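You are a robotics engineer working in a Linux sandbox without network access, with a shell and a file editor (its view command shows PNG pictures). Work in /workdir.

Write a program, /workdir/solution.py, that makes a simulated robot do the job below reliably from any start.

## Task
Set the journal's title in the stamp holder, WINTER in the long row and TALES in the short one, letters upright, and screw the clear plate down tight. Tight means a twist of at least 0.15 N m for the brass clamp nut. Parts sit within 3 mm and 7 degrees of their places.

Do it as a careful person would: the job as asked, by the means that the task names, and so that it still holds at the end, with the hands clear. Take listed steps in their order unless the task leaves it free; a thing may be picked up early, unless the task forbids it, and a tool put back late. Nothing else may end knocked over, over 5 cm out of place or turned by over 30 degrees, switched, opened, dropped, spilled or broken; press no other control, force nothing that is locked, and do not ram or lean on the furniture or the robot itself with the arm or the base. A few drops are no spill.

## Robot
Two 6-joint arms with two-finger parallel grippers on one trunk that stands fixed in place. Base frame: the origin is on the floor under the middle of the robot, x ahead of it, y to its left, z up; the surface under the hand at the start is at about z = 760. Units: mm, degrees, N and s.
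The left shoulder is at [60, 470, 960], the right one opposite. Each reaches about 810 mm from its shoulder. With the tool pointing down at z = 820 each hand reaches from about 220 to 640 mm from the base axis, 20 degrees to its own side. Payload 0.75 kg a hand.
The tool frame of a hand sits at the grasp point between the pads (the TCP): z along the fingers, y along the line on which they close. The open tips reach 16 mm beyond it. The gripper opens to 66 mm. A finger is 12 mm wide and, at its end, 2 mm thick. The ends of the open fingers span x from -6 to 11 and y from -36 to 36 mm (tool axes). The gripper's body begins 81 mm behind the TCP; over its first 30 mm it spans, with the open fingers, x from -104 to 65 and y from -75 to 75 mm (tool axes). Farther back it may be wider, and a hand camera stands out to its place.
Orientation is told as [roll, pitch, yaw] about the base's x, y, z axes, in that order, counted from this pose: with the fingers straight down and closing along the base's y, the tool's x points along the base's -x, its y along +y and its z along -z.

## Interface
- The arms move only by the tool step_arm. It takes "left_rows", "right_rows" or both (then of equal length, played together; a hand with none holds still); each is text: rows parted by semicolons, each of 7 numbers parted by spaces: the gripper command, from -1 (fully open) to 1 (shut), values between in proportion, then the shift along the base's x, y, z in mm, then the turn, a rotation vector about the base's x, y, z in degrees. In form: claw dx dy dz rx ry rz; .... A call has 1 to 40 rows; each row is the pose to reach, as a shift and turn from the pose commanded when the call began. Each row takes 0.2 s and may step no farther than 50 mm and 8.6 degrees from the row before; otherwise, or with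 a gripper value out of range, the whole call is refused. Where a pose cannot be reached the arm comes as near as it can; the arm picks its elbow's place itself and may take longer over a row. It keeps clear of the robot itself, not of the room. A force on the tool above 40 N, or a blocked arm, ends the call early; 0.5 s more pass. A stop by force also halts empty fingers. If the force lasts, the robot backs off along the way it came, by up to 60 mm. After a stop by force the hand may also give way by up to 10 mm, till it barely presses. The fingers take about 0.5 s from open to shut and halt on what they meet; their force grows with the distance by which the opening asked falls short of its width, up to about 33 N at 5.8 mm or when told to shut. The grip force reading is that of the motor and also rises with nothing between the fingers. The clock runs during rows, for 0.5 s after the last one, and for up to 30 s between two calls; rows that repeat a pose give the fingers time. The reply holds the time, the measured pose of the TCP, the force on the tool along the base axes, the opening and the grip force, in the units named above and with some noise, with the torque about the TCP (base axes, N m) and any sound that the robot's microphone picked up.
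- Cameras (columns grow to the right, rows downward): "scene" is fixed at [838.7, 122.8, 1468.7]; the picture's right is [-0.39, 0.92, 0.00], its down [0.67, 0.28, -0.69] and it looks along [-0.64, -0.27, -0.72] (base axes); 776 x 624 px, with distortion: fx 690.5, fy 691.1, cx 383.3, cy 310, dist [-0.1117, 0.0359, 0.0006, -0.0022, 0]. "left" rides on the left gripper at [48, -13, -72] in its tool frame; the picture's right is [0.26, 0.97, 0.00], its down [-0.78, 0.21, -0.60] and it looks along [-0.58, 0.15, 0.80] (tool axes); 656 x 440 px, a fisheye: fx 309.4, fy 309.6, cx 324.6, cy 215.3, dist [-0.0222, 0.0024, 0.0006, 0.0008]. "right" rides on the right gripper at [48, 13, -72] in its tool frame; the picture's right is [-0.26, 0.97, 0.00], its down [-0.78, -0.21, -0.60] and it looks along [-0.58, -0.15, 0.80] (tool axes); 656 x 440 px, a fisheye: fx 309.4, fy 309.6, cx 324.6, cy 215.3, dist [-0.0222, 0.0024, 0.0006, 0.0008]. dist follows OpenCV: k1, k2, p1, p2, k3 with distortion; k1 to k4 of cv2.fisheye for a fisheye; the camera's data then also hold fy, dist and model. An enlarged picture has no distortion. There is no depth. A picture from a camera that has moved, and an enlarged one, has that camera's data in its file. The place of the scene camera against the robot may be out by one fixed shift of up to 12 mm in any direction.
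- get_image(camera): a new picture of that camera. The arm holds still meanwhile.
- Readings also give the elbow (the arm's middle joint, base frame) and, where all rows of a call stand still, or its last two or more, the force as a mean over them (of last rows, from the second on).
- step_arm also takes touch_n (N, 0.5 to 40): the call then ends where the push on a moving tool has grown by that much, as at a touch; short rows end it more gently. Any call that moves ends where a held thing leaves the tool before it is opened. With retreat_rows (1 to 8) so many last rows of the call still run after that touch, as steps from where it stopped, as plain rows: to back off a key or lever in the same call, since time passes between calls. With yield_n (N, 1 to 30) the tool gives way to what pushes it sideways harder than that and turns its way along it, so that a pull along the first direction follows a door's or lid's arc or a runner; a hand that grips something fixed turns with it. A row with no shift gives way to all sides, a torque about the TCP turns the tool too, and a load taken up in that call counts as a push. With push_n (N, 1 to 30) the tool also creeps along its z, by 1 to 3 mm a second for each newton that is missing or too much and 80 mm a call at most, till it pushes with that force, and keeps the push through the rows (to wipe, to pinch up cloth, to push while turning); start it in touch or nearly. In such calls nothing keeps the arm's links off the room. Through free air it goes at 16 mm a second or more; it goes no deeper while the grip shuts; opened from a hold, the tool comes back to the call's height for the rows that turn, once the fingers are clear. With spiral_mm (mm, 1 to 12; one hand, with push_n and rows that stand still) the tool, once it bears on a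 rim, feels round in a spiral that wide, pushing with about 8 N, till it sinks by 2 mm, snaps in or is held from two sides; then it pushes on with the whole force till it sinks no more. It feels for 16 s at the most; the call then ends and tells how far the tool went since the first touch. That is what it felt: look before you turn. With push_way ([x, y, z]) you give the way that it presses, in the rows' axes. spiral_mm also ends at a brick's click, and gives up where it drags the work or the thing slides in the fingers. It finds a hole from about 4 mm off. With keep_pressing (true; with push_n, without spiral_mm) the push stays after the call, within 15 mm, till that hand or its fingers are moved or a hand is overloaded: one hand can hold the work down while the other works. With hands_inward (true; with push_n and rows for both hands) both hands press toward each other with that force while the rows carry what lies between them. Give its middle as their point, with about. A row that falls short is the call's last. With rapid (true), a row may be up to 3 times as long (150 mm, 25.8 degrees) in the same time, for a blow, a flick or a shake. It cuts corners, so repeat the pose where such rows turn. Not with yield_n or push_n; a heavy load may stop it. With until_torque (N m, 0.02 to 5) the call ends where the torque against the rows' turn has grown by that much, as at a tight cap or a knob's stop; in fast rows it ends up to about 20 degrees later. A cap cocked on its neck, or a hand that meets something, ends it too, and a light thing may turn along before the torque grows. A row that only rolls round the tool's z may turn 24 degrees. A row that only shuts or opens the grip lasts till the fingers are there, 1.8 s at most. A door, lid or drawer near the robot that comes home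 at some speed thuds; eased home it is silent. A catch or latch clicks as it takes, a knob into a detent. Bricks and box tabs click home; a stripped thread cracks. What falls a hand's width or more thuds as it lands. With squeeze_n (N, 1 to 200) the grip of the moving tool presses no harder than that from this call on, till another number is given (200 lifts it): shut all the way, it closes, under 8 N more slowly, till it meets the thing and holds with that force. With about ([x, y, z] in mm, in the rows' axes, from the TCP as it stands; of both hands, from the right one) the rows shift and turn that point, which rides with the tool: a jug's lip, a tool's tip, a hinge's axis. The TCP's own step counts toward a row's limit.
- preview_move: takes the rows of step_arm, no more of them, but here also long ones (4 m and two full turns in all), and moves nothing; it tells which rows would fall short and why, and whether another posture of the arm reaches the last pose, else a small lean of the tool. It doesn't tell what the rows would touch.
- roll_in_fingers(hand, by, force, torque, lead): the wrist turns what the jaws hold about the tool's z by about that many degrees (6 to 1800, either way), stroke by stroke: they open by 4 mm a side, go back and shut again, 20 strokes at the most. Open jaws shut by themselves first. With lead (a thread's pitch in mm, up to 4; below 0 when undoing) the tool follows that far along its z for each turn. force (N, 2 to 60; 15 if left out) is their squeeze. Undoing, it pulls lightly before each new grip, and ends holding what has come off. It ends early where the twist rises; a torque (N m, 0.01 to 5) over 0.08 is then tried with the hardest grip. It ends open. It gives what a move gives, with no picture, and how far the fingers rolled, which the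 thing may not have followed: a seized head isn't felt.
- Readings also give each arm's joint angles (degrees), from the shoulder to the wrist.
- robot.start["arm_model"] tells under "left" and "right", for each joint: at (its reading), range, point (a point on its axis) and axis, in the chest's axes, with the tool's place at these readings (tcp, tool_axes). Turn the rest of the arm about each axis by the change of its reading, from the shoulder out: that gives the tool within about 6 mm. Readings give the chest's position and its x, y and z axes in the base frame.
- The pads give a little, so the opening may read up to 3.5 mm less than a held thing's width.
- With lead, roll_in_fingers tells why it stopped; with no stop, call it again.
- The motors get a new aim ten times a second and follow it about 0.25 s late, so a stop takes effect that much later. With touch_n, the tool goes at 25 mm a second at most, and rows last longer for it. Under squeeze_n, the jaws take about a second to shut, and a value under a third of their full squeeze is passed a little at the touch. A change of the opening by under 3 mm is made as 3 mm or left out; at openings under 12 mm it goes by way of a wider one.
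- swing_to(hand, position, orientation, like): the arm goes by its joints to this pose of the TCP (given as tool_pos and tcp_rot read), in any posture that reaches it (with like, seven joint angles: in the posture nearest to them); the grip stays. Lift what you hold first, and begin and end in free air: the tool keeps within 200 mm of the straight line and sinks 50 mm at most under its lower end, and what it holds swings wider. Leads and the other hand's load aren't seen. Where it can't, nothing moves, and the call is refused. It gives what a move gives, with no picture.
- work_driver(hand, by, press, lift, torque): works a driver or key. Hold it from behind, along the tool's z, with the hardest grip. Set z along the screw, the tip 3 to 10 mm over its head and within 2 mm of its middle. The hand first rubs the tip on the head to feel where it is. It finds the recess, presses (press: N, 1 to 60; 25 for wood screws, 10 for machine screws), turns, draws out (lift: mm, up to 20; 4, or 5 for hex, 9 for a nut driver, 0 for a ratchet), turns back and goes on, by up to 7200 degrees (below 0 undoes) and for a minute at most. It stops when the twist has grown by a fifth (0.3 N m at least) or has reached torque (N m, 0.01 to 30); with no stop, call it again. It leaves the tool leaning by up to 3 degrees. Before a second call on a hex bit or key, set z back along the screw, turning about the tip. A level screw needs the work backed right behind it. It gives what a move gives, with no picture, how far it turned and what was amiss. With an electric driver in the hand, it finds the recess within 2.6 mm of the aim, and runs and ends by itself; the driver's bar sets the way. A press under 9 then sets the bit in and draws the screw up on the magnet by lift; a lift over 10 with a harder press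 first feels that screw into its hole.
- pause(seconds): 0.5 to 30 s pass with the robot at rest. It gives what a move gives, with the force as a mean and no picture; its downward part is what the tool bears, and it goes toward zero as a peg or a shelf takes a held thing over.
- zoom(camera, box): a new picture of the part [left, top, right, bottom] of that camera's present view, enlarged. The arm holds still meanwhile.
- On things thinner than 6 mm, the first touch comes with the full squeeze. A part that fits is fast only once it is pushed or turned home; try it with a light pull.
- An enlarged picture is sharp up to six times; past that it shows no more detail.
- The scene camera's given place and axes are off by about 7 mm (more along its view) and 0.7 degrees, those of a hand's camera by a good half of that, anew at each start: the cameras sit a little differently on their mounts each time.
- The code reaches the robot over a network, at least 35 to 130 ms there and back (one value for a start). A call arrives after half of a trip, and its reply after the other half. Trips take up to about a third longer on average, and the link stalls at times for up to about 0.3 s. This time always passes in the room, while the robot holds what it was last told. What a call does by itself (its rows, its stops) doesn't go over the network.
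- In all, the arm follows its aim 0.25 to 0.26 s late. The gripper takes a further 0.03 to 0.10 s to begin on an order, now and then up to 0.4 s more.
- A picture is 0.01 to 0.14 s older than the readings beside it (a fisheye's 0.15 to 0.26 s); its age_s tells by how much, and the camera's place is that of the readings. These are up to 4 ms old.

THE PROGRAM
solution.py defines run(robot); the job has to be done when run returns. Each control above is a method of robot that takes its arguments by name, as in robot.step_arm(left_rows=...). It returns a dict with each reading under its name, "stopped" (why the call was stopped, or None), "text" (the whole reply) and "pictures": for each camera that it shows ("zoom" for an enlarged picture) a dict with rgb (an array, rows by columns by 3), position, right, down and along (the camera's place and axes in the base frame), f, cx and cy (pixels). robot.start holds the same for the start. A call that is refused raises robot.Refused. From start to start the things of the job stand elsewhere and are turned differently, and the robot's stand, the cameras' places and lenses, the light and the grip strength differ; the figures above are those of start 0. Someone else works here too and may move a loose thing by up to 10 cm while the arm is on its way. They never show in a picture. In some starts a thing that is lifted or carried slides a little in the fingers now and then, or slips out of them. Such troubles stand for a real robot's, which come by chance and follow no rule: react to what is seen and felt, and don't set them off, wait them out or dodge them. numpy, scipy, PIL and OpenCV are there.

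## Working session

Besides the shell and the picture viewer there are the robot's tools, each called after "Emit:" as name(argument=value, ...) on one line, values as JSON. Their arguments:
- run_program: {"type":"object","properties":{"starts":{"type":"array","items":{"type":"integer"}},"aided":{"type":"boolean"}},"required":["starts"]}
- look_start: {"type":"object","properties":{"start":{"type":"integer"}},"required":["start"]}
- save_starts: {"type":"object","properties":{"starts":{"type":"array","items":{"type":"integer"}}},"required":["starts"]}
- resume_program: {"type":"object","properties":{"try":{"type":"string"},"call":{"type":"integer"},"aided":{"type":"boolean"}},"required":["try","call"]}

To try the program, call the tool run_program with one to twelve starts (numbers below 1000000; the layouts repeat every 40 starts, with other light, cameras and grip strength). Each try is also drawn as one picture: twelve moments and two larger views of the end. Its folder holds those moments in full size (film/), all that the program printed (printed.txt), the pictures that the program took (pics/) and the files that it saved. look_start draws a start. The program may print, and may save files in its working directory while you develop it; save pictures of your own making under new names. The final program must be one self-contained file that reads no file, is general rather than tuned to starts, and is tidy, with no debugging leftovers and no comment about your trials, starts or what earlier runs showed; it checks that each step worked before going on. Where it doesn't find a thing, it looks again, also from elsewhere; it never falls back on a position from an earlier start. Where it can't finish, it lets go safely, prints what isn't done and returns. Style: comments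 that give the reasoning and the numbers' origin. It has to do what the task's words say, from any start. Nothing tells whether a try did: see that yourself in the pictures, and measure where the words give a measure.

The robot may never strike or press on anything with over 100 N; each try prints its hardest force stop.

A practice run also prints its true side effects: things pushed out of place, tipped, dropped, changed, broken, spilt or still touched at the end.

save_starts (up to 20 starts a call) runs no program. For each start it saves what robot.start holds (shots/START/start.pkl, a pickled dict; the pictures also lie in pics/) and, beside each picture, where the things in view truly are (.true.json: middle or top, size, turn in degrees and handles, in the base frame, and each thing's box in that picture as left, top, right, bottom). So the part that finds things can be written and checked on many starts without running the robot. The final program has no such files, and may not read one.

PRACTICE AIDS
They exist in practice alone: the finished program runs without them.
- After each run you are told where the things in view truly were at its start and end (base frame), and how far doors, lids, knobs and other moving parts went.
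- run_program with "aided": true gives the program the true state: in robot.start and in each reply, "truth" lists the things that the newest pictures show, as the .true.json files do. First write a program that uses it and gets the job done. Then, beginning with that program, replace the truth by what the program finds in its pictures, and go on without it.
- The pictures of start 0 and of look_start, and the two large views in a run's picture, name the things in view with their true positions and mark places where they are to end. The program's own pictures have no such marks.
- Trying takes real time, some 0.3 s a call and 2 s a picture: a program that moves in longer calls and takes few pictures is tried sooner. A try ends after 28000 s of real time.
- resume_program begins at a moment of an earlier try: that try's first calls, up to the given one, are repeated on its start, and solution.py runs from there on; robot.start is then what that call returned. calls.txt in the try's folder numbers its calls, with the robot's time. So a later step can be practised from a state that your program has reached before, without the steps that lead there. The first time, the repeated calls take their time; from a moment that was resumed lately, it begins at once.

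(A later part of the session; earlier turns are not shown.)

```bash
cd /workdir/src; cat c1_labels.py c2_holder.py c3_parts.py
```

```text
# ---------------------------------------------------------------- stamps

# A stamp is 14 x 14 x 42 mm. Its frame is in the middle of the label on its top,
# x to the letter's right, y to its head.
STAMP = corners((-7, 7), (-7, 7), (-42, 0))
WOOD = corners((-7, 7), (-7, 7), (-38, 0))
RUBBER = corners((-6, 6), (-6, 6), (-42, -38))
LABEL = 6.1                         # half the label's width, measured
TURNABLE = "HINOS"                  # letters that read the same upside down
# Outlines of the printed letters, traced in sixtieths of LABEL; a hole follows "|".
GLYPHS = {
    "A": "-40,-41 -24,-41 -17,-20 16,-20 24,-41 40,-41 9,41 -10,41 | -13,-7 12,-7 0,30",
    "D": "-35,41 -35,-41 0,-41 14,-38 24,-32 33,-21 38,-2 36,14 30,27 21,35 10,40 | -19,28 "
         "2,28 13,24 20,14 22,1 20,-12 14,-22 4,-28 -19,-28",
    "E": "-31,41 -31,-41 34,-41 34,-28 -15,-28 -15,-6 28,-6 28,7 -15,7 -15,28 31,28 31,41",
    "H": "-34,41 -34,-41 -18,-41 -18,-6 18,-6 18,-41 34,-41 34,41 18,41 18,8 -18,8 -18,41",
    "I": "-9,41 -9,-41 8,-41 8,41",
    "L": "-28,41 -28,-41 32,-41 32,-28 -12,-28 -12,41",
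    "N": "-35,41 -35,-41 -21,-41 -21,22 15,-41 34,-41 34,41 20,41 20,-22 -16,41",
    "O": "0,40 -16,37 -29,29 -37,16 -39,0 -36,-17 -28,-30 -16,-37 0,-40 15,-37 28,-29 36,-16 "
         "39,0 36,16 28,29 15,37 | 0,28 12,25 20,15 23,0 20,-15 12,-25 0,-28 -13,-25 -21,-15 "
         "-24,0 -21,15 -13,25",
    "P": "-32,41 -32,-41 -16,-41 -16,-12 7,-12 20,-8 30,-1 35,14 32,28 23,37 8,41 | -16,28 "
         "5,28 14,26 18,15 15,5 6,1 -16,1",
    "R": "-35,41 -35,-41 -20,-41 -20,-10 2,-10 19,-41 37,-41 17,-7 29,1 35,16 31,31 21,38 8,41 "
         "| -20,28 6,28 15,25 19,16 16,7 7,3 -20,3",
    "S": "-24,35 -30,28 -32,16 -29,7 -19,0 13,-9 18,-15 17,-24 6,-30 -11,-28 -20,-18 -35,-20 "
         "-27,-34 -11,-41 10,-41 22,-36 30,-29 34,-18 30,-5 20,3 -12,12 -17,19 -12,28 0,30 "
         "10,28 16,20 31,23 25,35 12,41 -8,41",
    "T": "-35,41 -35,28 -9,28 -9,-41 8,-41 8,28 34,28 34,41",
    "W": "-41,30 -26,-31 -12,-31 0,16 11,-31 25,-31 41,30 30,30 18,-17 6,30 -6,30 -19,-17 "
         "-30,30",
}


def ring(points, sign, channel, step):
    """Edges round a level loop about the origin; sign tells if the channel is higher inside."""
    return np.vstack([edge(a, b, -sign * unit((a + b) * (1, 1, 0)), channel, step, min(0.6, length(a - b) / 2))
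                      for a, b in zip(points, np.roll(points, -1, 0))])


def label_picture(letter):
    """Paper (1) and ink (0), at 16 pixels a millimetre."""
    loops = [np.array([point.split(",") for point in loop.split()], float) * LABEL / 60
             for loop in GLYPHS[letter].split("|")]
    sixteenths = [((loop * 16 + 159.5) * 16).round().astype(np.int32) for loop in loops]
    picture = cv2.fillPoly(np.ones((320, 320), np.float32), sixteenths, 0, cv2.LINE_8, 4)
    return cv2.GaussianBlur(picture, (0, 0), 4)


def label_border(view, frame):
    """Colour tells paper from wood in any light, but is blurred: it serves only from close by."""
    close = view.f / length(frame[:3, 3] - view.eye) > 5.5
    return BORDERS[WARM if close else LIGHT]


SQUARE = np.array([(-1.0, -1, 0), (1, -1, 0), (1, 1, 0), (-1, 1, 0)])
BORDERS = {LIGHT: ring(LABEL * SQUARE, 1, LIGHT, 0.5), WARM: ring(LABEL * SQUARE, -1, WARM, 0.5)}
LABEL_PICTURES = {letter: label_picture(letter) for letter in GLYPHS}
LABEL_GRID = level_grid((0, 0), 5.2, 0.4, 0.0)


def printed(letter, points):
    return sample(LABEL_PICTURES[letter], points[..., :2] * 16 + 159.5)


def normalised(values):
    values = values.ravel() - values.mean()
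    return values / (length(values) + 1e-9)


def ink_moments(points):
    """The ink's middle, and its size as a share of a typical letter's (3.2 mm rms)."""
    middle = points.mean(0)
    return middle, np.sqrt(np.mean(length(points - middle) ** 2)) / 3.2


def letter_bank():
    """Every letter at every sixth degree, centred and scaled by its ink."""
    keys, patterns, fine = [], [], level_grid((0, 0), 5, 0.1, 0.0)
    for letter in GLYPHS:
        middle, size = ink_moments(fine[printed(letter, fine) < 0.5])
        for yaw in range(0, 360, 6):
            keys.append((yaw, middle, size))
            patterns.append(normalised(printed(letter, middle + size * LABEL_GRID @ about(2, yaw))))
    return keys, np.array(patterns)


BANK_KEYS, BANK_PATTERNS = letter_bank()
SQUARE_KEYS = list(itertools.product(GLYPHS, range(0, 360, 90)))
SQUARE_PATTERNS = np.array([normalised(printed(letter, LABEL_GRID @ about(2, yaw)))
                            for letter, yaw in SQUARE_KEYS])


def ink_map(view, distance):
    """Brightness as a share of that round about (strokes are under 3.5 mm wide): no shadows."""
    light = view.channels[LIGHT]
    return light / cv2.morphologyEx(light, cv2.MORPH_CLOSE, disc(1.75 * view.f / distance))


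def read_square(view, ink, frame):
    """What a label at that pose shows, as (likeness, letter, the letter's turn on it)."""
    scores = SQUARE_PATTERNS @ normalised(sample(ink, view.pixels(at(frame, LABEL_GRID))))
    return scores.max(), *SQUARE_KEYS[scores.argmax()]


def standing_stamps(view):
    """The upright stamps in a view, as (letter, pose, merit). A label's size gives its height."""
    height, found = TABLE + 46, []
    ink = ink_map(view, view.eye[2] - height)
    for pixels in view.blobs(ink < 0.62, 20):
        middle, size = ink_moments(view.on_level(pixels, height))
        # Beyond a slant of 42 degrees a label on a stamp's side would pass for its top.
        if not 0.6 < size < 1.5 or arc_of(unit(view.eye - middle)[2]) > 42:
            continue
        scores = BANK_PATTERNS @ normalised(sample(ink, view.pixels(middle + size * LABEL_GRID)))
        for index in np.argsort(-scores)[:8]:
            if scores[index] < 0.65:
                break
            yaw, glyph_middle, glyph_size = BANK_KEYS[index]
            guess = flat(*view.eye + (middle - view.eye) * glyph_size / size, yaw) @ pose(-glyph_middle)
            frame, share, count = fit([view], guess, label_border, (3, 3, 20, 0.1, 0.1, 20),
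                                      (0.8, 0.8, 0.4))
            likeness, letter, turned = read_square(view, ink, frame)
            # True readings have a likeness of 0.9 and more.
            if likeness > 0.85 and share > 0.7 and count > 65:
                # A stamp stands on the table (42), the rack (58) or something between.
                if 35 < frame[2, 3] - TABLE < 64:
                    found.append((letter, flat(*frame[:3, 3], yaw_of(frame) + turned), count))
                break
    return found


def lying(x, y, z, yaw):
    """The pose of a stamp that lies with its middle there and its top toward the yaw."""
    return flat(x, y, z, yaw) @ pose((21, 0, 0), about(1, 90))


def is_lying(frame):
    return frame[2, 2] < 0.5


def middle_of(frame):
    return at(frame, (0, 0, -21))


def lying_edges(view, frame):
    return np.vstack([outline(view, frame, np.vstack([WOOD, RUBBER]), WARM, step=1.2),
                      outline(view, frame, RUBBER, RED, step=1.2)])


def lying_stamps(view, standing):
    """The stamps on their side in a view, as (None, pose, merit): each has a red end."""
    found, covers = [], [at(frame, STAMP) for frame in standing]
    scale = view.f / (view.eye[2] - TABLE)
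    red = (view.channels[RED] > view.arm.cast[RED] + 0.55) & (view.mask(covers, 2.5 * scale) == 0)
    for pixels in view.blobs(red, 6 * scale ** 2):
        foot, size = ink_moments(view.on_level(pixels, TABLE + 10))
        if size > 2.5 or length(foot - view.eye) > 330:
            continue
        best = None, 0, 0
        for yaw in range(0, 360, 15):
            guess = lying(*foot[:2], TABLE + 7, yaw) @ pose((0, 0, 19))
            # Only where the body would lie on something of wood's colour.
            if np.median(view.values(WARM, at(guess, corners([-7], (-4, 0, 4), (-34, -27, -20))))) \
                    > view.arm.cast[WARM] + 0.25:
                best = max(best, fit([view], guess, lying_edges, (8, 6, 6, 12, 0.1, 0.1),
                                     (4, 3, 1.5, 0.6), covers), key=lambda result: result[2])
        frame, share, count = best
        if share > 0.6 and count > 60 and 2 < middle_of(frame)[2] - TABLE < 38:
            found.append((None, lying(*middle_of(frame), angle_of(frame[1, 2], frame[0, 2])), count))
    return found


def held_stamp(view, expected):
    """The pose of the stamp in the fingers, by its label, or None.

    Between the pads it can only slide in their plane and swing about their line.
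    """
    view, ink = view.unmasked(), ink_map(view, length(expected[:3, 3] - view.eye))
    pinch = view.tool @ pose(PINCH)
    slack = np.r_[3, 3, 3, 1 + 15 * abs(view.tool[:3, 1] @ expected[:3, :3])]

    def likeness(frame):
        return read_square(view, ink, frame)[0]

    def misfit(frame):
        edges = label_border(view, frame)
        targets, normals, weights, _ = find_edges(view, frame, edges, 3, view.hidden)
        misses = np.sum((targets - view.pixels(at(frame, edges[:, :3]))) * normals, 1)
        return np.mean(np.where(weights > 0, np.minimum(abs(misses), 1.5), 1.5))

    def doubt(frame):
        # A square looks nearly the same under two swings, and so does the label on the stamp's
        # side; but the true pose fits to 0.1 pixel if seen well, and large swings are rare.
        # In glare the wood's edge may pass for the label's, which puts it 1 mm into a pad.
        swing = length(turn_of(expected[:3, :3].T @ frame[:3, :3]))
        aside = abs(pinch[:3, 1] @ (frame[:3, 3] - pinch[:3, 3]))
        return misfit(frame) - 2 * likeness(frame) + 0.008 * swing + 0.4 * aside

    guesses = [max((pinch @ pose((x, 0, z), about(1, swing)) @ inverse(pinch) @ expected
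                    for x in range(-9, 10) for z in range(-9, 13, 3)), key=likeness)
               for swing in range(-36, 37, 9)]
    frame = min((fit([view], guess, label_border, slack, (1.0, 0.6, 0.3))[0] for guess in [expected] + guesses),
                key=doubt)
    return frame if misfit(frame) < 0.7 and likeness(frame) > 0.85 else None
# ---------------------------------------------------------------- the holder

# The holder's frame lies on the table under its middle, x in reading direction and
# y toward the long row, at the back. All sizes are measured on its pictures.
PITCH, ROW, POCKET = 17.1, 18.0, 7.3       # pocket spacing, rows' offset, half a pocket
FLOOR, RAILS, STUD_TOP = 8.0, 26.0, 67.5
STUD_X = 75.0
TYPE_HIGH, PLATE_HIGH, NUT_HIGH = 50.0, 56.0, 70.0     # tops of the parts in their places
TITLE = [(letter, (index - (len(word) - 1) / 2) * PITCH, y)
         for word, y in (("WINTER", ROW), ("TALES", -ROW)) for index, letter in enumerate(word)]
STUDS = [corners((x - 3, x + 3), (-3, 3), (6, STUD_TOP)) for x in (-STUD_X, STUD_X)]
HOLDER = [corners((-95, 95), (-45, 45), (0, 8)), corners((-62, 62), (-34, 34), (0, RAILS))] + STUDS


def holder_creases():
    """Edges of the chamfers round the pockets; the channel column numbers their kinds."""
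    rows = []
    for kind, (y, z) in enumerate([(34, 24.5), (32.5, 26), (26.8, 26), (25.3, 24.5), (10.7, 24.5), (9.2, 26)]):
        for side in (0, 1):
            line = (-1) ** side * y
            rows.append(edge((-60, line, z), (60, line, z), (0, 1, 0), 2 * kind + side, 3))
    for kind, (x, z) in enumerate([(POCKET, 23.5), (-POCKET, 23.5), (8.5, 24.7), (-8.5, 24.7)]):
        for _, middle, y in TITLE:
            rows.append(edge((middle + x, y - 6, z), (middle + x, y + 6, z), (1, 0, 0), 12 + kind, 2))
    for kind, (x, z) in enumerate([(62, 23.5), (-62, 23.5), (60.8, 24.7), (-60.8, 24.7)]):
        for y in (ROW, -ROW):
            rows.append(edge((x, y - 6, z), (x, y + 6, z), (1, 0, 0), 16 + kind, 1))
    return np.vstack(rows)


CREASES = holder_creases()


def holder_pattern(x, y):
    """Dark pockets in a brown block on a grey base."""
    block, base = within(x, y, 62, 34), within(x, y, 95, 45)
    pockets = sum(within(x - px, y - py, POCKET, POCKET) for _, px, py in TITLE)
    return -0.3 * base - 0.4 * block - 0.6 * pockets, 0.5 * block - 0.15 * base


def spot_holder(views, middle, half):
    grid, maps, _ = plan_view(views, middle, half, 2.0, TABLE + RAILS - 4)
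    frame, score = best_match(grid, maps[:2], holder_pattern, 100, range(0, 360, 4))
    return raised(frame, 4 - RAILS), score


def holder_under(stamps):
    """The holder's pose if three or more of the stamps stand as in the title, else None."""
    best = []
    for stamp, (letter, x, y), yaw in itertools.product(stamps, TITLE, (0, 180)):
        if stamp.letter == letter:
            frame = stamp.frame @ flat(0, 0, 0, yaw) @ pose((-x, -y, -TYPE_HIGH))
            best = max(best, [((x, y, TYPE_HIGH), other.frame[:3, 3]) for letter, x, y in TITLE for other in stamps
                              if other.letter == letter and apart(frame @ pose((x, y, 0)), other.frame) < 7], key=len)
    if len(best) < 3:
        return None
    places, seen = np.array(best).swapaxes(0, 1)
    (x, y, _), (u, v, _) = (places - places.mean(0)).T, (seen - seen.mean(0)).T
    return flat(*seen.mean(0)[:2], TABLE + TYPE_HIGH, angle_of(x @ v - y @ u, x @ u + y @ v)) @ pose(-places.mean(0))


def is_covered(views, frame):
    """Whether the plate is on: the brown rail between the rows is 0.2 in RED, under the plate -0.05."""
    rail = at(frame, corners(range(-48, 49, 4), (-3, 0, 3), [RAILS]))[None]
    stamps = [at(frame, STAMP + (x, y, TYPE_HIGH)) for _, x, y in TITLE]
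    reds = [(view.values(RED, rail) - view.arm.cast[RED])[sample(view.hidden | view.mask(stamps), view.pixels(rail), 1) == 0]
            for view in views]
    return np.median(np.concatenate(reds + [[1]])) < 0.05


def best_move(score, reach, heights):
    """The move (x, y, z, yaw) of up to reach mm that scores highest; z only if heights is set."""
    def best(move, *spans):
        return max((move + step for step in np.array(list(itertools.product(*spans)))), key=score)

    shifts, move = np.arange(-reach, reach + 0.1, 0.5), np.zeros(4)
    for _ in range(2):
        move = best(move, [0], shifts, [0], 0.7 * shifts)
        move = best(move, shifts, shifts, [0], [0])
    for step in (0.4, 0.4, 0.2, 0.2, 0.1, 0.1):
        near = np.array([-step, 0, step])
        move = best(move, near, near, 2 * near if heights else [0], near)
    return move


def fit_holder(views, frame, reach, title, covers):
    """Refines the holder's pose by its creases and by the part of the title that is set.

    Returns the pose, or None if the holder is not there.
    """
    bodies = [at(frame, stud) for stud in STUDS] + [at(frame, STAMP + (x, y, TYPE_HIGH)) for _, x, y in title]
    crease_sights, label_sights, grid = [], [], LABEL_GRID[::2, ::2]
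    for view in views:
        hidden = view.hidden | view.mask(covers)
        pixels, normals = project_edges(view, frame, CREASES)
        shown = sample(cv2.dilate(hidden | view.mask(bodies), disc(8)), pixels[None], 1)[0] == 0
        if shown.any():
            crease_sights.append((view, np.log(view.channels[LIGHT]), CREASES[shown], normals[shown]))
        for letter, x, y in title:
            points = grid + (x, y, TYPE_HIGH)
            if not sample(hidden, view.pixels(at(frame, points)), 1).any():
                label_sights.append((view, points, normalised(printed(letter, grid))))

    def contrast(moved):
        # Which side of a crease is brighter depends on the light, but is the same for
        # all creases of one kind. So slopes are summed by kind before their sign is dropped.
        total = 0
        for view, light, creases, normals in crease_sights:
            pixels = view.pixels(at(moved, creases[:, :3]))
            after, before = sample(light, np.array([pixels + normals, pixels - normals]))
            total += abs(np.bincount(creases[:, 9].astype(int), np.clip(after - before, -0.15, 0.15))).sum()
        return total / max(sum(len(sight[2]) for sight in crease_sights), 1)

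    def likeness(moved):
        return sum(pattern @ normalised(view.values(LIGHT, at(moved, points)))
                   for view, points, pattern in label_sights) / max(len(label_sights), 2)

    def score(move):
        return 10 * contrast(frame @ flat(*move)) + likeness(frame @ flat(*move))

    found = frame @ flat(*best_move(score, reach, len(views) > 1))
    NOTE("holder", contrast(found), likeness(found), len(label_sights), inverse(frame) @ found)
    # In place the contrast is about 0.1 and the likeness 0.9.
    return found if contrast(found) > 0.06 or likeness(found) > 0.7 else None
# ---------------------------------------------------------------- rack, plate and nuts

# Each has its frame in the middle of its top, x along its length. Sizes as measured.
RACK = corners((-88, 88), (-66, 66), (-16, 0))
PLATE = corners((-90, 90), (-27, 27), (-6, 0))
CIRCLE = np.array([about(2, angle)[:, 0] for angle in range(0, 360, 10)])
NUT_THICK, LEAD = 14.0, 1.0         # the nut's height, and the pitch of its thread
NUT = np.vstack([11.7 * CIRCLE, 11.7 * CIRCLE - (0, 0, NUT_THICK)])
NUT_EDGES = np.vstack([ring(4.3 * CIRCLE, 0, LIGHT, 1), ring(11.8 * CIRCLE - (0, 0, 1), 1, YELLOW, 3)])


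def find_rack(views, stamps):
    """The wooden slab round which most stamps stand."""
    middle = np.median([frame[:3, 3] for frame in stamps], 0)
    grid, maps, _ = plan_view(views, middle, 180, 2.0, TABLE + 16)
    frame, _ = best_match(grid, [np.clip(maps[WARM], 0, 0.35)], lambda x, y: [within(x, y, 88, 66)],
                              104, range(0, 180, 3))
    frame, share, _ = fit(views, frame, lambda view, frame: outline(view, frame, RACK, WARM, step=3),
                          (4, 4, 0.1, 0.01, 0.01, 3), (5, 3, 1.5), [at(stamp, STAMP) for stamp in stamps])
    return frame if share > 0.5 else None


def plate_edges(view, frame):
    return outline(view, frame, PLATE, TINT, -1, 2)


def find_plate(views):
    """The plate, on the ribs of its board or flat on the table, by the step in tint round it."""
    def pattern(x, y):
        return np.gradient(cv2.GaussianBlur(np.float32(~within(x, y, 90, 27)), (0, 0), 0.8))

    fits = []
    for height in (TABLE + 19, TABLE + 3):
        grid, maps, _ = plan_view(views, (400, -300), 330, 2.0, height)
        # Stronger steps count no more than the plate's own, of 0.03 a cell.
        slopes = np.clip(np.gradient(maps[RED]), -0.03, 0.03)
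        frame, _ = best_match(grid, slopes, pattern, 96, range(0, 180, 2), cv2.TM_CCORR)
        fits.append(fit(views, raised(frame, 3), plate_edges, (4, 4, 4, 0.1, 0.1, 3), (5, 3, 1.5, 0.7)))
    frame, share, _ = max(fits, key=lambda result: result[1])
    return frame if share > 0.5 else None


def held_plate(view, expected):
    """The pose of the plate in the fingers, or None: against a glaring table it is not to be seen.

    Between the pads it can only slide in their plane and swing about their line.
    """
    def model(view, frame):
        return np.vstack([outline(view, frame, PLATE, channel, -1, 2) for channel in (TINT, LIGHT)])

    pinch = view.tool @ pose(PINCH)
    guesses = [pinch @ pose((x, 0, z), about(1, swing)) @ inverse(pinch) @ expected
               for x in (0, -6, 6, -12, 12) for z in (0, 4) for swing in (0, -5, 5, -10, 10)]
    frame, share, _ = max((fit([view], guess, model, (4, 0.7, 2, 0.5, 3, 0.7), (4, 2, 1, 0.7)) for guess in guesses),
                          key=lambda result: result[2])
    NOTE("held plate", share, inverse(expected) @ frame)
    return frame if share > 0.6 else None


def nut_edges(view, frame):
    """The bore and the knurled rim of the top; the nut's side mirrors its surroundings."""
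    return NUT_EDGES


def nuts_in(view):
    """The nuts in a view, as (None, pose, merit)."""
    found, scale = [], view.f / (view.eye[2] - TABLE)
    brass = cv2.GaussianBlur(view.channels[YELLOW], (0, 0), 0.7 * scale) > view.arm.cast[YELLOW] + 0.2
    for pixels in view.blobs(brass, 150 * scale ** 2):
        # The top's size tells roughly how far away it is: it measures 2.7 in truth.
        middle, size = ink_moments(view.on_level(pixels, TABLE + 16))
        for distance in (2.7 / size, 1):
            guess = pose(view.eye + (middle - view.eye) * distance)
            frame, share, count = fit([view], guess, nut_edges, (6, 6, 8, 0.1, 0.1, 0.1), (4, 2, 1, 0.6))
            if share > 0.55 and count > 35:
                # Its distance is uncertain, but it cannot be sunk into the table.
                nearer = min(1, (view.eye[2] - TABLE - NUT_THICK) / (view.eye[2] - frame[2, 3]))
                found.append((None, pose(view.eye + (frame[:3, 3] - view.eye) * nearer), count))
                break
    return found


def merged(sightings, spacing):
    """One (letter, pose) per thing: the best sighting, at the mean place of those near it."""
    things = []
    for letter, frame, _ in sorted(sightings, key=lambda sighting: -sighting[2]):
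        if all(apart(frame, other) > spacing for _, other in things):
            places = [other[:3, 3] for name, other, _ in sightings if name == letter and apart(frame, other) < 6]
            things.append((letter, pose(np.mean(places, 0), frame[:3, :3])))
    return things


def open_table(views):
    """Points of the table, each with its distance from anything that is not bare table."""
    grid, maps, seen = plan_view(views, (400, -100), 300, 2.0, TABLE)
    light, warm, red = (cv2.medianBlur(values, 5) for values in maps)
    # Shadows take less than 1 off the light; the robot's own stand is darker.
    bare = seen & (light > -1) & (abs(warm) < 0.2) & (abs(red) < 0.12)
    room = 2.0 * cv2.distanceTransform(np.pad(np.uint8(bare), 1), cv2.DIST_L2, 5)[1:-1, 1:-1]
    return grid[::8, ::8].reshape(-1, 3), room[::8, ::8].ravel()
```

```bash
cd /workdir/src; cat d_arm.py
```

```text
# ---------------------------------------------------------------- the arms

# Links, from robot.start["arm_model"]: the upper arm has a crank at the elbow.
UPPER_ARM, CRANK, FOREARM, HAND = 300.0, 59.55, 300.0, 199.8
# Joint ranges kept to: inside the model's, and clear of the stretched elbow
# and the straight wrist, where small moves of the tool need large ones.
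JOINT_LOW = np.array([-150, -80, 24, -110, 22, -166])
JOINT_HIGH = np.array([150, 65, 165, 110, 120, 166])
# A soft joint rests DROOP beyond its command and trails it by FRICTION either way.
# The second rows count per unit of load (mm that the hand sinks per degree of
# the joint). All fitted to some 200 free moves, which then end within about 1 mm.
DROOP = np.array([[0, -0.31, 0.36, 0, 0, 0], [0, 0.18, 0, 0.26, 0.32, 0]])
FRICTION = np.array([[0.1, 0.07, 0.44, 0.1, 0.18, 0.14], [0, 0.09, 0, 0, 0, 0]])
UPRIGHT_REACH = 570.0               # from the shoulder, with the elbow still bent by 48 degrees
FINE_JOINTS = [1, 3, 4, 5]
FINGERS_DOWN = np.diag([-1.0, 1.0, -1.0])
# The hand cameras in their tool frames, from the task.
MOUNTS = {"left": pose((48, -13, -72), turn((-31.2, -24.01, 72.45))),
          "right": pose((48, 13, -72), turn((-25.7, -33.38, 100.78)))}
# Parts of the hand picture to enlarge: 56 degrees wide ahead of the fingers,
# 40 degrees wide round their tips, and between them to the end of a held plate.
WIDE, CLOSE, BEHIND = [198, 10, 458, 270], [228, 50, 428, 250], [198, 140, 458, 400]
WIDE_OPEN = 66.0
# The fingers toe in, so they hold with their tips, whose middle is at PINCH.
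PINCH = np.array([3.4, 0, 16.2])
# At this height of the TCP a hanging stamp clears the studs by 15 mm.
CRUISE = TABLE + 126


def overhead(tool):
    return raised(tool, max(0, CRUISE - tool[2, 3]))


def finger_hulls(width):
    """Convex parts of both fingers in the tool frame, measured on silhouettes."""
    blade = np.vstack([corners((-1.54, 8.41), (-0.07, 1.67), [16.2]),
                       corners((-30, 21.1), (8.9, 33.9), [-52])])
    root = corners((-30, 19), (12, 70), (-30, -52))
    return [(part + (0, width / 2, 0)) * (1, side, 1) for part in (blade, root) for side in (1, -1)]


def filled(part, spacing):
    """Points all through a body with eight corners."""
    cell = part.reshape(2, 2, 2, 3)
    for axis in range(3):
        count = int(length(np.diff(cell, axis=axis)).max() / spacing) + 2
        cell = np.linspace(cell.take(0, axis), cell.take(1, axis), count, axis=axis)
    return cell.reshape(-1, 3)


@functools.cache
def hand_points(opening):
    """The fingers, their carriages, the camera, the gripper's body as the task gives it,
    and a margin for what is wider farther back."""
    behind = [corners((-30, 20), (-75, 75), (-52, -81)), corners((25, 68), (-35, 35), (-59, -81)),
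              corners((-104, 65), (-75, 75), (-81, -111)), corners((-124, -104), (-75, 75), (-104, -150))]
    return np.vstack([filled(part, 6) for part in finger_hulls(opening)[:2]]
                     + [filled(part, 10) for part in finger_hulls(opening)[2:] + behind])


def meets_stand(tool):
    """The arms stand on a slab; preview_move keeps the hand 180 mm ahead or 870 mm high."""
    x, _, z = at(tool, hand_points(WIDE_OPEN)).T
    return np.any((x < 185) & (z < 872))


class Arm:
    """One arm. Poses are true ones: the calibration is applied both ways."""

    def __init__(self, robot, side):
        self.robot, self.side = robot, side
        self.shoulder = np.add(robot.start["chest position"],
                               robot.start["arm_model"][side]["point"][1]).round()
        self.errors, self.mount = np.zeros((3, 6)), MOUNTS[side]
        self.opening, self.cast, self.trim = WIDE_OPEN, np.zeros(5), np.zeros(6)
        self.aim, self.command, self.drift = None, None, 0
        self.read(robot.start)

    def forward(self, joints):
        waist = about(2, joints[0])
        forearm = waist @ about(1, joints[1] + joints[2])
        hand = forearm @ about(2, joints[3]) @ about(1, joints[4]) @ about(2, joints[5])
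        elbow = self.shoulder + waist @ about(1, joints[1]) @ (CRANK, 0, UPPER_ARM)
        return pose(elbow + FOREARM * forearm[:, 2] + HAND * hand[:, 2], hand)

    def solve(self, tool):
        """Joint angles for a tool pose, with the elbow up and the wrist unflipped."""
        wrist = tool[:3, 3] - HAND * tool[:3, 2] - self.shoulder
        span, upper = length(wrist), np.hypot(CRANK, UPPER_ARM)
        waist, lean = angle_of(wrist[1], wrist[0]), angle_of(length(wrist[:2]), wrist[2])
        shoulder = (lean - angle_of(CRANK, UPPER_ARM)
                    - arc_of((upper ** 2 + span ** 2 - FOREARM ** 2) / (2 * upper * span)))
        forearm = lean + arc_of((FOREARM ** 2 + span ** 2 - upper ** 2) / (2 * FOREARM * span))
        hand = (about(2, waist) @ about(1, forearm)).T @ tool[:3, :3]
        return np.array([waist, shoulder, forearm - shoulder, angle_of(hand[1, 2], hand[0, 2]),
                         arc_of(hand[2, 2]), angle_of(hand[2, 1], -hand[2, 0])])

    def misreading(self, joints):
        """A joint's true angle less its reading: an offset and a wave of two per turn."""
        phase = np.radians(2 * joints)
        return self.errors[0] + self.errors[1] * np.sin(phase) + self.errors[2] * np.cos(phase)

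    def tool_at(self, joints):
        return self.forward(joints + self.misreading(joints))

    def joints_for(self, tool):
        joints = self.solve(tool)
        return joints - self.misreading(joints - self.errors[0])

    def reaches(self, tool):
        """Whether a pose can be reached from above."""
        return all(np.all((JOINT_LOW < joints) & (joints < JOINT_HIGH))
                   for joints in map(self.joints_for, (overhead(tool), tool))) and not meets_stand(tool)

    def stretch(self, tool):
        """Degrees by which the elbow is straighter than 58, from where on moves scatter more."""
        return max(0, 58 - self.joints_for(tool)[2])

    def read(self, reply):
        rotation = Rotation.from_euler("xyz", reply[self.side + "_tcp_rot"], degrees=True)
        self.joints = self.solve(pose(reply[self.side + "_tool_pos"],
                                      rotation.as_matrix() @ FINGERS_DOWN))
        self.width = reply[self.side + "_gripper_width"]
        self.reply = reply

    @property
    def tool(self):
        return self.tool_at(self.joints)

    @property
    def torque(self):
        """The twist on the tool, in N m. The last joint is a spring of 0.147 N m a degree (fitted
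        to the torque readings), and its lag tells the twist with a third of their scatter."""
        return 0.147 * (self.command[5] - self.joints[5])

    def levers(self, joints, point):
        """How far a point of the tool goes per degree of each joint."""
        return np.array([at(self.forward(joints + step), point) for step in np.eye(6)]) \
            - at(self.forward(joints), point)

    def command_for(self, joints, sense):
        """The command under which joints that move in that sense (or 0) get there."""
        load = -self.levers(joints, (-10, 0, -120))[:, 2]
        return joints - DROOP[0] - DROOP[1] * load + sense * (FRICTION[0] + FRICTION[1] * load)

    def anchor(self):
        """Rows count from the last command, so make that known with an absolute move."""
        self.aim, self.trim = raised(self.tool, 2), np.zeros(6)
        self.swing(self.command_for(self.joints_for(self.aim), 0))

    def swing(self, command):
        tool, self.command = self.forward(command), command
        angles = Rotation.from_matrix(tool[:3, :3] @ FINGERS_DOWN).as_euler("xyz", degrees=True)
        self.read(self.robot.swing_to(hand=self.side, position=tool[:3, 3].tolist(),
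                                      orientation=angles.tolist(),
                                      like=list(self.reply[self.side + "_joint angles"])))
        self.drift = 0

    def send(self, commands):
        """Plays joint commands as rows of step_arm."""
        for first in range(0, len(commands), 40):
            batch, origin = commands[first:first + 40], self.forward(self.command)
            rows = [np.r_[1 - 2 * self.opening / WIDE_OPEN, tool[:3, 3] - origin[:3, 3],
                          turn_of(tool[:3, :3] @ origin[:3, :3].T)]
                    for tool in map(self.forward, batch)]
            text = ";".join(" ".join(f"{value:.3f}" for value in row) for row in rows)
            self.read(self.robot.step_arm(**{self.side + "_rows": text}))
            self.command, self.drift = batch[-1], self.drift + 0.012
            reason = self.reply["stopped"] or next((key for key in self.reply if "out of reach" in key), None)
            if reason:
                self.anchor()
                raise Trouble(f"the {self.side} arm did not get there: {reason}")

    def line(self, start, goal, step):
        """Poses along a straight line. The hand turns as the joints would turn it,
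        which keeps the twist joint inside its range."""
        a, b = self.solve(start), self.solve(goal)
        hands = [self.forward(a + (b - a) * t)[:3, :3] for t in np.linspace(0, 1, 7)]
        swing = sum(length(turn_of(p.T @ q)) for p, q in zip(hands, hands[1:]))
        count = int(max(length(goal[:3, 3] - start[:3, 3]) / step, swing / 5.5)) + 1
        return [pose(start[:3, 3] + (goal[:3, 3] - start[:3, 3]) * t,
                     self.forward(a + (b - a) * t)[:3, :3]) for t in np.arange(1, count + 1) / count]

    def glide(self, *legs):
        """Follows legs (pose, mm per row), leading each moving joint by its friction.

        The lead is taken off at the end, or the joints would creep on.
        """
        commands, last, sense = [], self.joints_for(self.aim) + self.trim, np.zeros(6)
        for goal, step in legs:
            for tool in self.line(self.aim, goal, step):
                joints = self.joints_for(tool) + self.trim
                moving = abs(joints - last) > 0.06
                sense, last = np.where(moving, np.sign(joints - last), sense), np.where(moving, joints, last)
                commands.append(self.command_for(joints, sense))
            self.aim = goal
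        self.send(commands + [commands[-1], self.command_for(joints, 0)])

    def travel(self, goal):
        """Up, across and down to a pose, above everything on the table."""
        self.trim = np.zeros(6)
        self.glide((overhead(self.aim), 12), (overhead(goal), 28), (goal, 12))
        self.renew_command()

    def renew_command(self):
        """The robot's idea of the last command creeps away from ours with every call."""
        if self.drift > 0.12:
            self.swing(self.command)

    def park(self):
        self.travel(pose((300, 0.77 * self.shoulder[1], TABLE + 200), FINGERS_DOWN))

    def settle(self, goal, point=PINCH, tolerance=0.9, yaw_tolerance=1.0):
        """Comes down to a pose in free air, again and again till a point of the tool is there.

        What it misses by is trimmed off the shoulder and the wrist, whose steps are
        finer than the waist's. The trim stays for the way further down.
        """
        for attempt in range(6):
            self.glide((raised(goal, 9), 8), (goal, 4))
            # The height scatters most and matters least, so it is trimmed by half only.
            miss = (at(goal, point) - at(self.tool, point)) * (1, 1, 0.5)
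            yaw = turn_of(goal[:3, :3] @ self.tool[:3, :3].T)[2]
            yaws = [turn_of(self.forward(self.joints + step)[:3, :3] @ self.forward(self.joints)[:3, :3].T)[2]
                    for step in np.eye(6)]
            effects = np.c_[self.levers(self.joints, point), yaws][FINE_JOINTS]
            self.trim[FINE_JOINTS] += 0.6 * np.clip(np.linalg.solve(effects.T, np.r_[miss, yaw]), -0.8, 0.8)
            if length(miss[:2]) < tolerance and abs(miss[2]) < 2 and abs(yaw) < yaw_tolerance:
                return
        if length(miss) > 5:
            raise Trouble(f"the {self.side} hand stays {length(miss):.0f} mm off its place")

    def lower(self, goal, step=4.0):
        """Straight down to a pose, or till something is met; returns the height left.

        Friction hides light touches from the force reading, but the arm is a spring of
        1.5 N a mm, and in free air it sticks for 6 mm at most: staying further behind
        its aim means a touch, of some 10 N. Stretched out it is softer and sticks longer.
        """
        sticking = 6.5 + 0.12 * self.stretch(goal)
        while (left := self.tool[2, 3] - goal[2, 3]) > 1.5:
            behind = self.tool[2, 3] - self.aim[2, 3]
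            if behind > sticking:
                self.aim = raised(self.aim, behind - 0.5)
                self.send([self.command_for(self.joints_for(self.aim) + self.trim, 0)])
                break
            down = np.clip(min(step, sticking + 1.5 - behind), 2, max(left, 2))
            self.glide((raised(goal, left - behind - down), 4.1))
        return left

    def stir(self, radius):
        """Bears down with some 5 N and goes round, so that a part caught on an edge slips in."""
        middle = raised(self.aim, -3.5)
        self.glide(*[(pose(radius * side) @ middle, 4) for side in CIRCLE[np.arange(0, 60, 6) % 36]], (middle, 4))

    def twist(self, angle, step):
        """Turns the last joint alone to that angle, by so many degrees a row."""
        start, self.aim = self.command, self.aim @ flat(0, 0, 0, angle - self.command[5])
        self.send(np.linspace(start, np.r_[start[:5], angle], int(abs(angle - start[5]) / step) + 2)[1:])

    def roll(self, angle):
        """Turns the hand about its pinch, and forward by the thread's lead, as a nut goes."""
        pinch = self.aim @ pose(PINCH)
        self.glide(*[(pinch @ flat(0, 0, LEAD * part / 360, part) @ pose(-PINCH), 4)
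                     for part in np.linspace(0, angle, int(angle / 16) + 2)[1:]])

    def grip(self, opening):
        """Sets the fingers' gap; 0 shuts them with full force."""
        self.opening = opening
        self.send([self.command] * 3)

    def look(self, box=WIDE):
        # A picture is up to 0.26 s old, so the arm must have been still for longer.
        self.read(self.robot.pause(seconds=0.5))
        return View(self.robot.zoom(camera=self.side, box=box)["pictures"]["zoom"], self)

    def vantages(self, point, distance, headings, tilts=(-15, 0, -30, 15)):
        """Reachable tool poses that have a point in the middle of the WIDE view.

        At no tilt the fingers point down and the view slants by 23 degrees toward
        the heading; a negative tilt makes it steeper.
        """
        sight = at(self.mount, distance * np.array([0, -0.24, 0.97]))
        for tilt, heading in itertools.product(tilts, headings):
            rotation = about(2, heading) @ about(1, -tilt) @ FINGERS_DOWN
            tool = pose(point - rotation @ sight, rotation)
            if self.reaches(tool):
                yield tool


# ---------------------------------------------------------------- calibration

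def table_features(view):
    """SIFT features of the table's pattern: their lines of sight and descriptors."""
    step = 0.5
    grid = level_grid(view.on_level(np.array([[328, 328]]), TABLE)[0], 190, step, TABLE)
    light = view.values(LIGHT, grid)
    pattern = np.clip(128 + 600 * (light / (cv2.GaussianBlur(light, (0, 0), 12) + 1) - 1), 0, 255)
    usable = view.shows(grid) & (length(grid - view.eye) < 340) & (view.values(WARM, grid) < 0.5)
    keys, descriptors = cv2.SIFT_create(900, contrastThreshold=0.008).detectAndCompute(
        pattern.astype(np.uint8), cv2.erode(usable.astype(np.uint8), disc(8)))
    points = grid[0, 0] + step * np.array([(*key.pt, 0) for key in keys]).reshape(-1, 3)
    return points, view.rays(view.pixels(points)), descriptors


def table_matches(views):
    """Per pair of views, the lines of sight to the same spots of the table."""
    features, matches = [table_features(view) for view in views], []
    for i, j in itertools.combinations(range(len(views)), 2):
        (points_i, rays_i, looks_i), (points_j, rays_j, looks_j) = features[i], features[j]
        # Uncalibrated views disagree by up to 45 mm, less than the pattern's repeat.
        near = length(points_i[:, None] - points_j) < 45
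        if near.sum() < 50:
            continue
        pairs = np.array([(found[0].queryIdx, found[0].trainIdx) for found in
                          cv2.BFMatcher().knnMatch(looks_i, looks_j, 2, near.astype(np.uint8))
                          if len(found) == 2 and found[0].distance < 0.75 * found[1].distance])
        if len(pairs) < 8:
            continue
        a, b = points_i[pairs[:, 0], :2].copy(), points_j[pairs[:, 1], :2].copy()
        _, agree = cv2.estimateAffine2D(a, b, ransacReprojThreshold=1.2)
        if agree is not None and agree.sum() >= 8:
            pairs = pairs[agree[:, 0] > 0][:60]
            matches.append((i, j, rays_i[pairs[:, 0]], rays_j[pairs[:, 1]]))
    return matches


def find_fingers(arm, views):
    """Shifts the camera's mount till the fingers' outline lies on that in the views."""
    def model(view, frame):
        edges = np.vstack([outline(view, frame, blade, LIGHT, -1, 1.0)
                           for blade in finger_hulls(view.width)[:2]])
        return edges[edges[:, 2] > -10]

    for view in views:
        view.place(np.eye(4))
        view.hidden[:] = 0
    fingers, share, _ = fit(views, np.eye(4), model, (4, 4, 7, 0.01, 0.01, 0.01), (9, 5, 2, 1, 0.5))
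    if share > 0.5:
        arm.mount = inverse(fingers) @ arm.mount
    for view in views:
        view.place()
    return share


def table_colour(views):
    """The table's channels in one camera: it is the brighter half of what is seen."""
    values = np.hstack([[channel[::8, ::8].ravel() for channel in view.channels] for view in views])
    return np.median(values[:, values[LIGHT] > np.median(values[LIGHT])], 1)


def calibrate(arms, views):
    """Fits the joints' errors and the cameras' turn so that all views agree on the table.

    Returns the median disagreement that is left.
    """
    for arm in arms:
        own = [view for view in views if view.arm is arm]
        find_fingers(arm, own)
        arm.cast = table_colour(own)
    mounts, matches = [arm.mount for arm in arms], table_matches(views)
    # Expected sizes of the offsets, the waves and the mount's turn, as measured.
    spread = np.r_[1.2, 0.5, 0.5, 3, 1.5, 3, [0.3] * 12, [0.4] * 3]

    def disagreement(values):
        for arm, mount, errors in zip(arms, mounts, values.reshape(len(arms), -1) * spread):
            arm.errors = errors[:18].reshape(3, 6)
            arm.mount = pose(PINCH, turn(errors[18:])) @ pose(-PINCH) @ mount
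        cameras = [view.arm.tool_at(view.joints) @ view.arm.mount for view in views]
        return np.vstack([meet_level(cameras[i], a, TABLE) - meet_level(cameras[j], b, TABLE)
                          for i, j, a, b in matches])[:, :2]

    def misfit(values, scale):
        # Wrong matches count for little, but the expected sizes count in full: they
        # alone tell an offset of the twist joint from a turn of the camera.
        misses = disagreement(values).ravel() / scale
        return np.r_[np.sign(misses) * np.sqrt(np.log1p(misses ** 2)), 0.7 * values]

    values = np.zeros(len(arms) * len(spread))
    for scale in (6, 1.5, 0.4):
        values = least_squares(misfit, values, args=(scale,), max_nfev=12).x
    left = np.median(length(disagreement(values)))
    for view in views:
        view.place()
    return left
```

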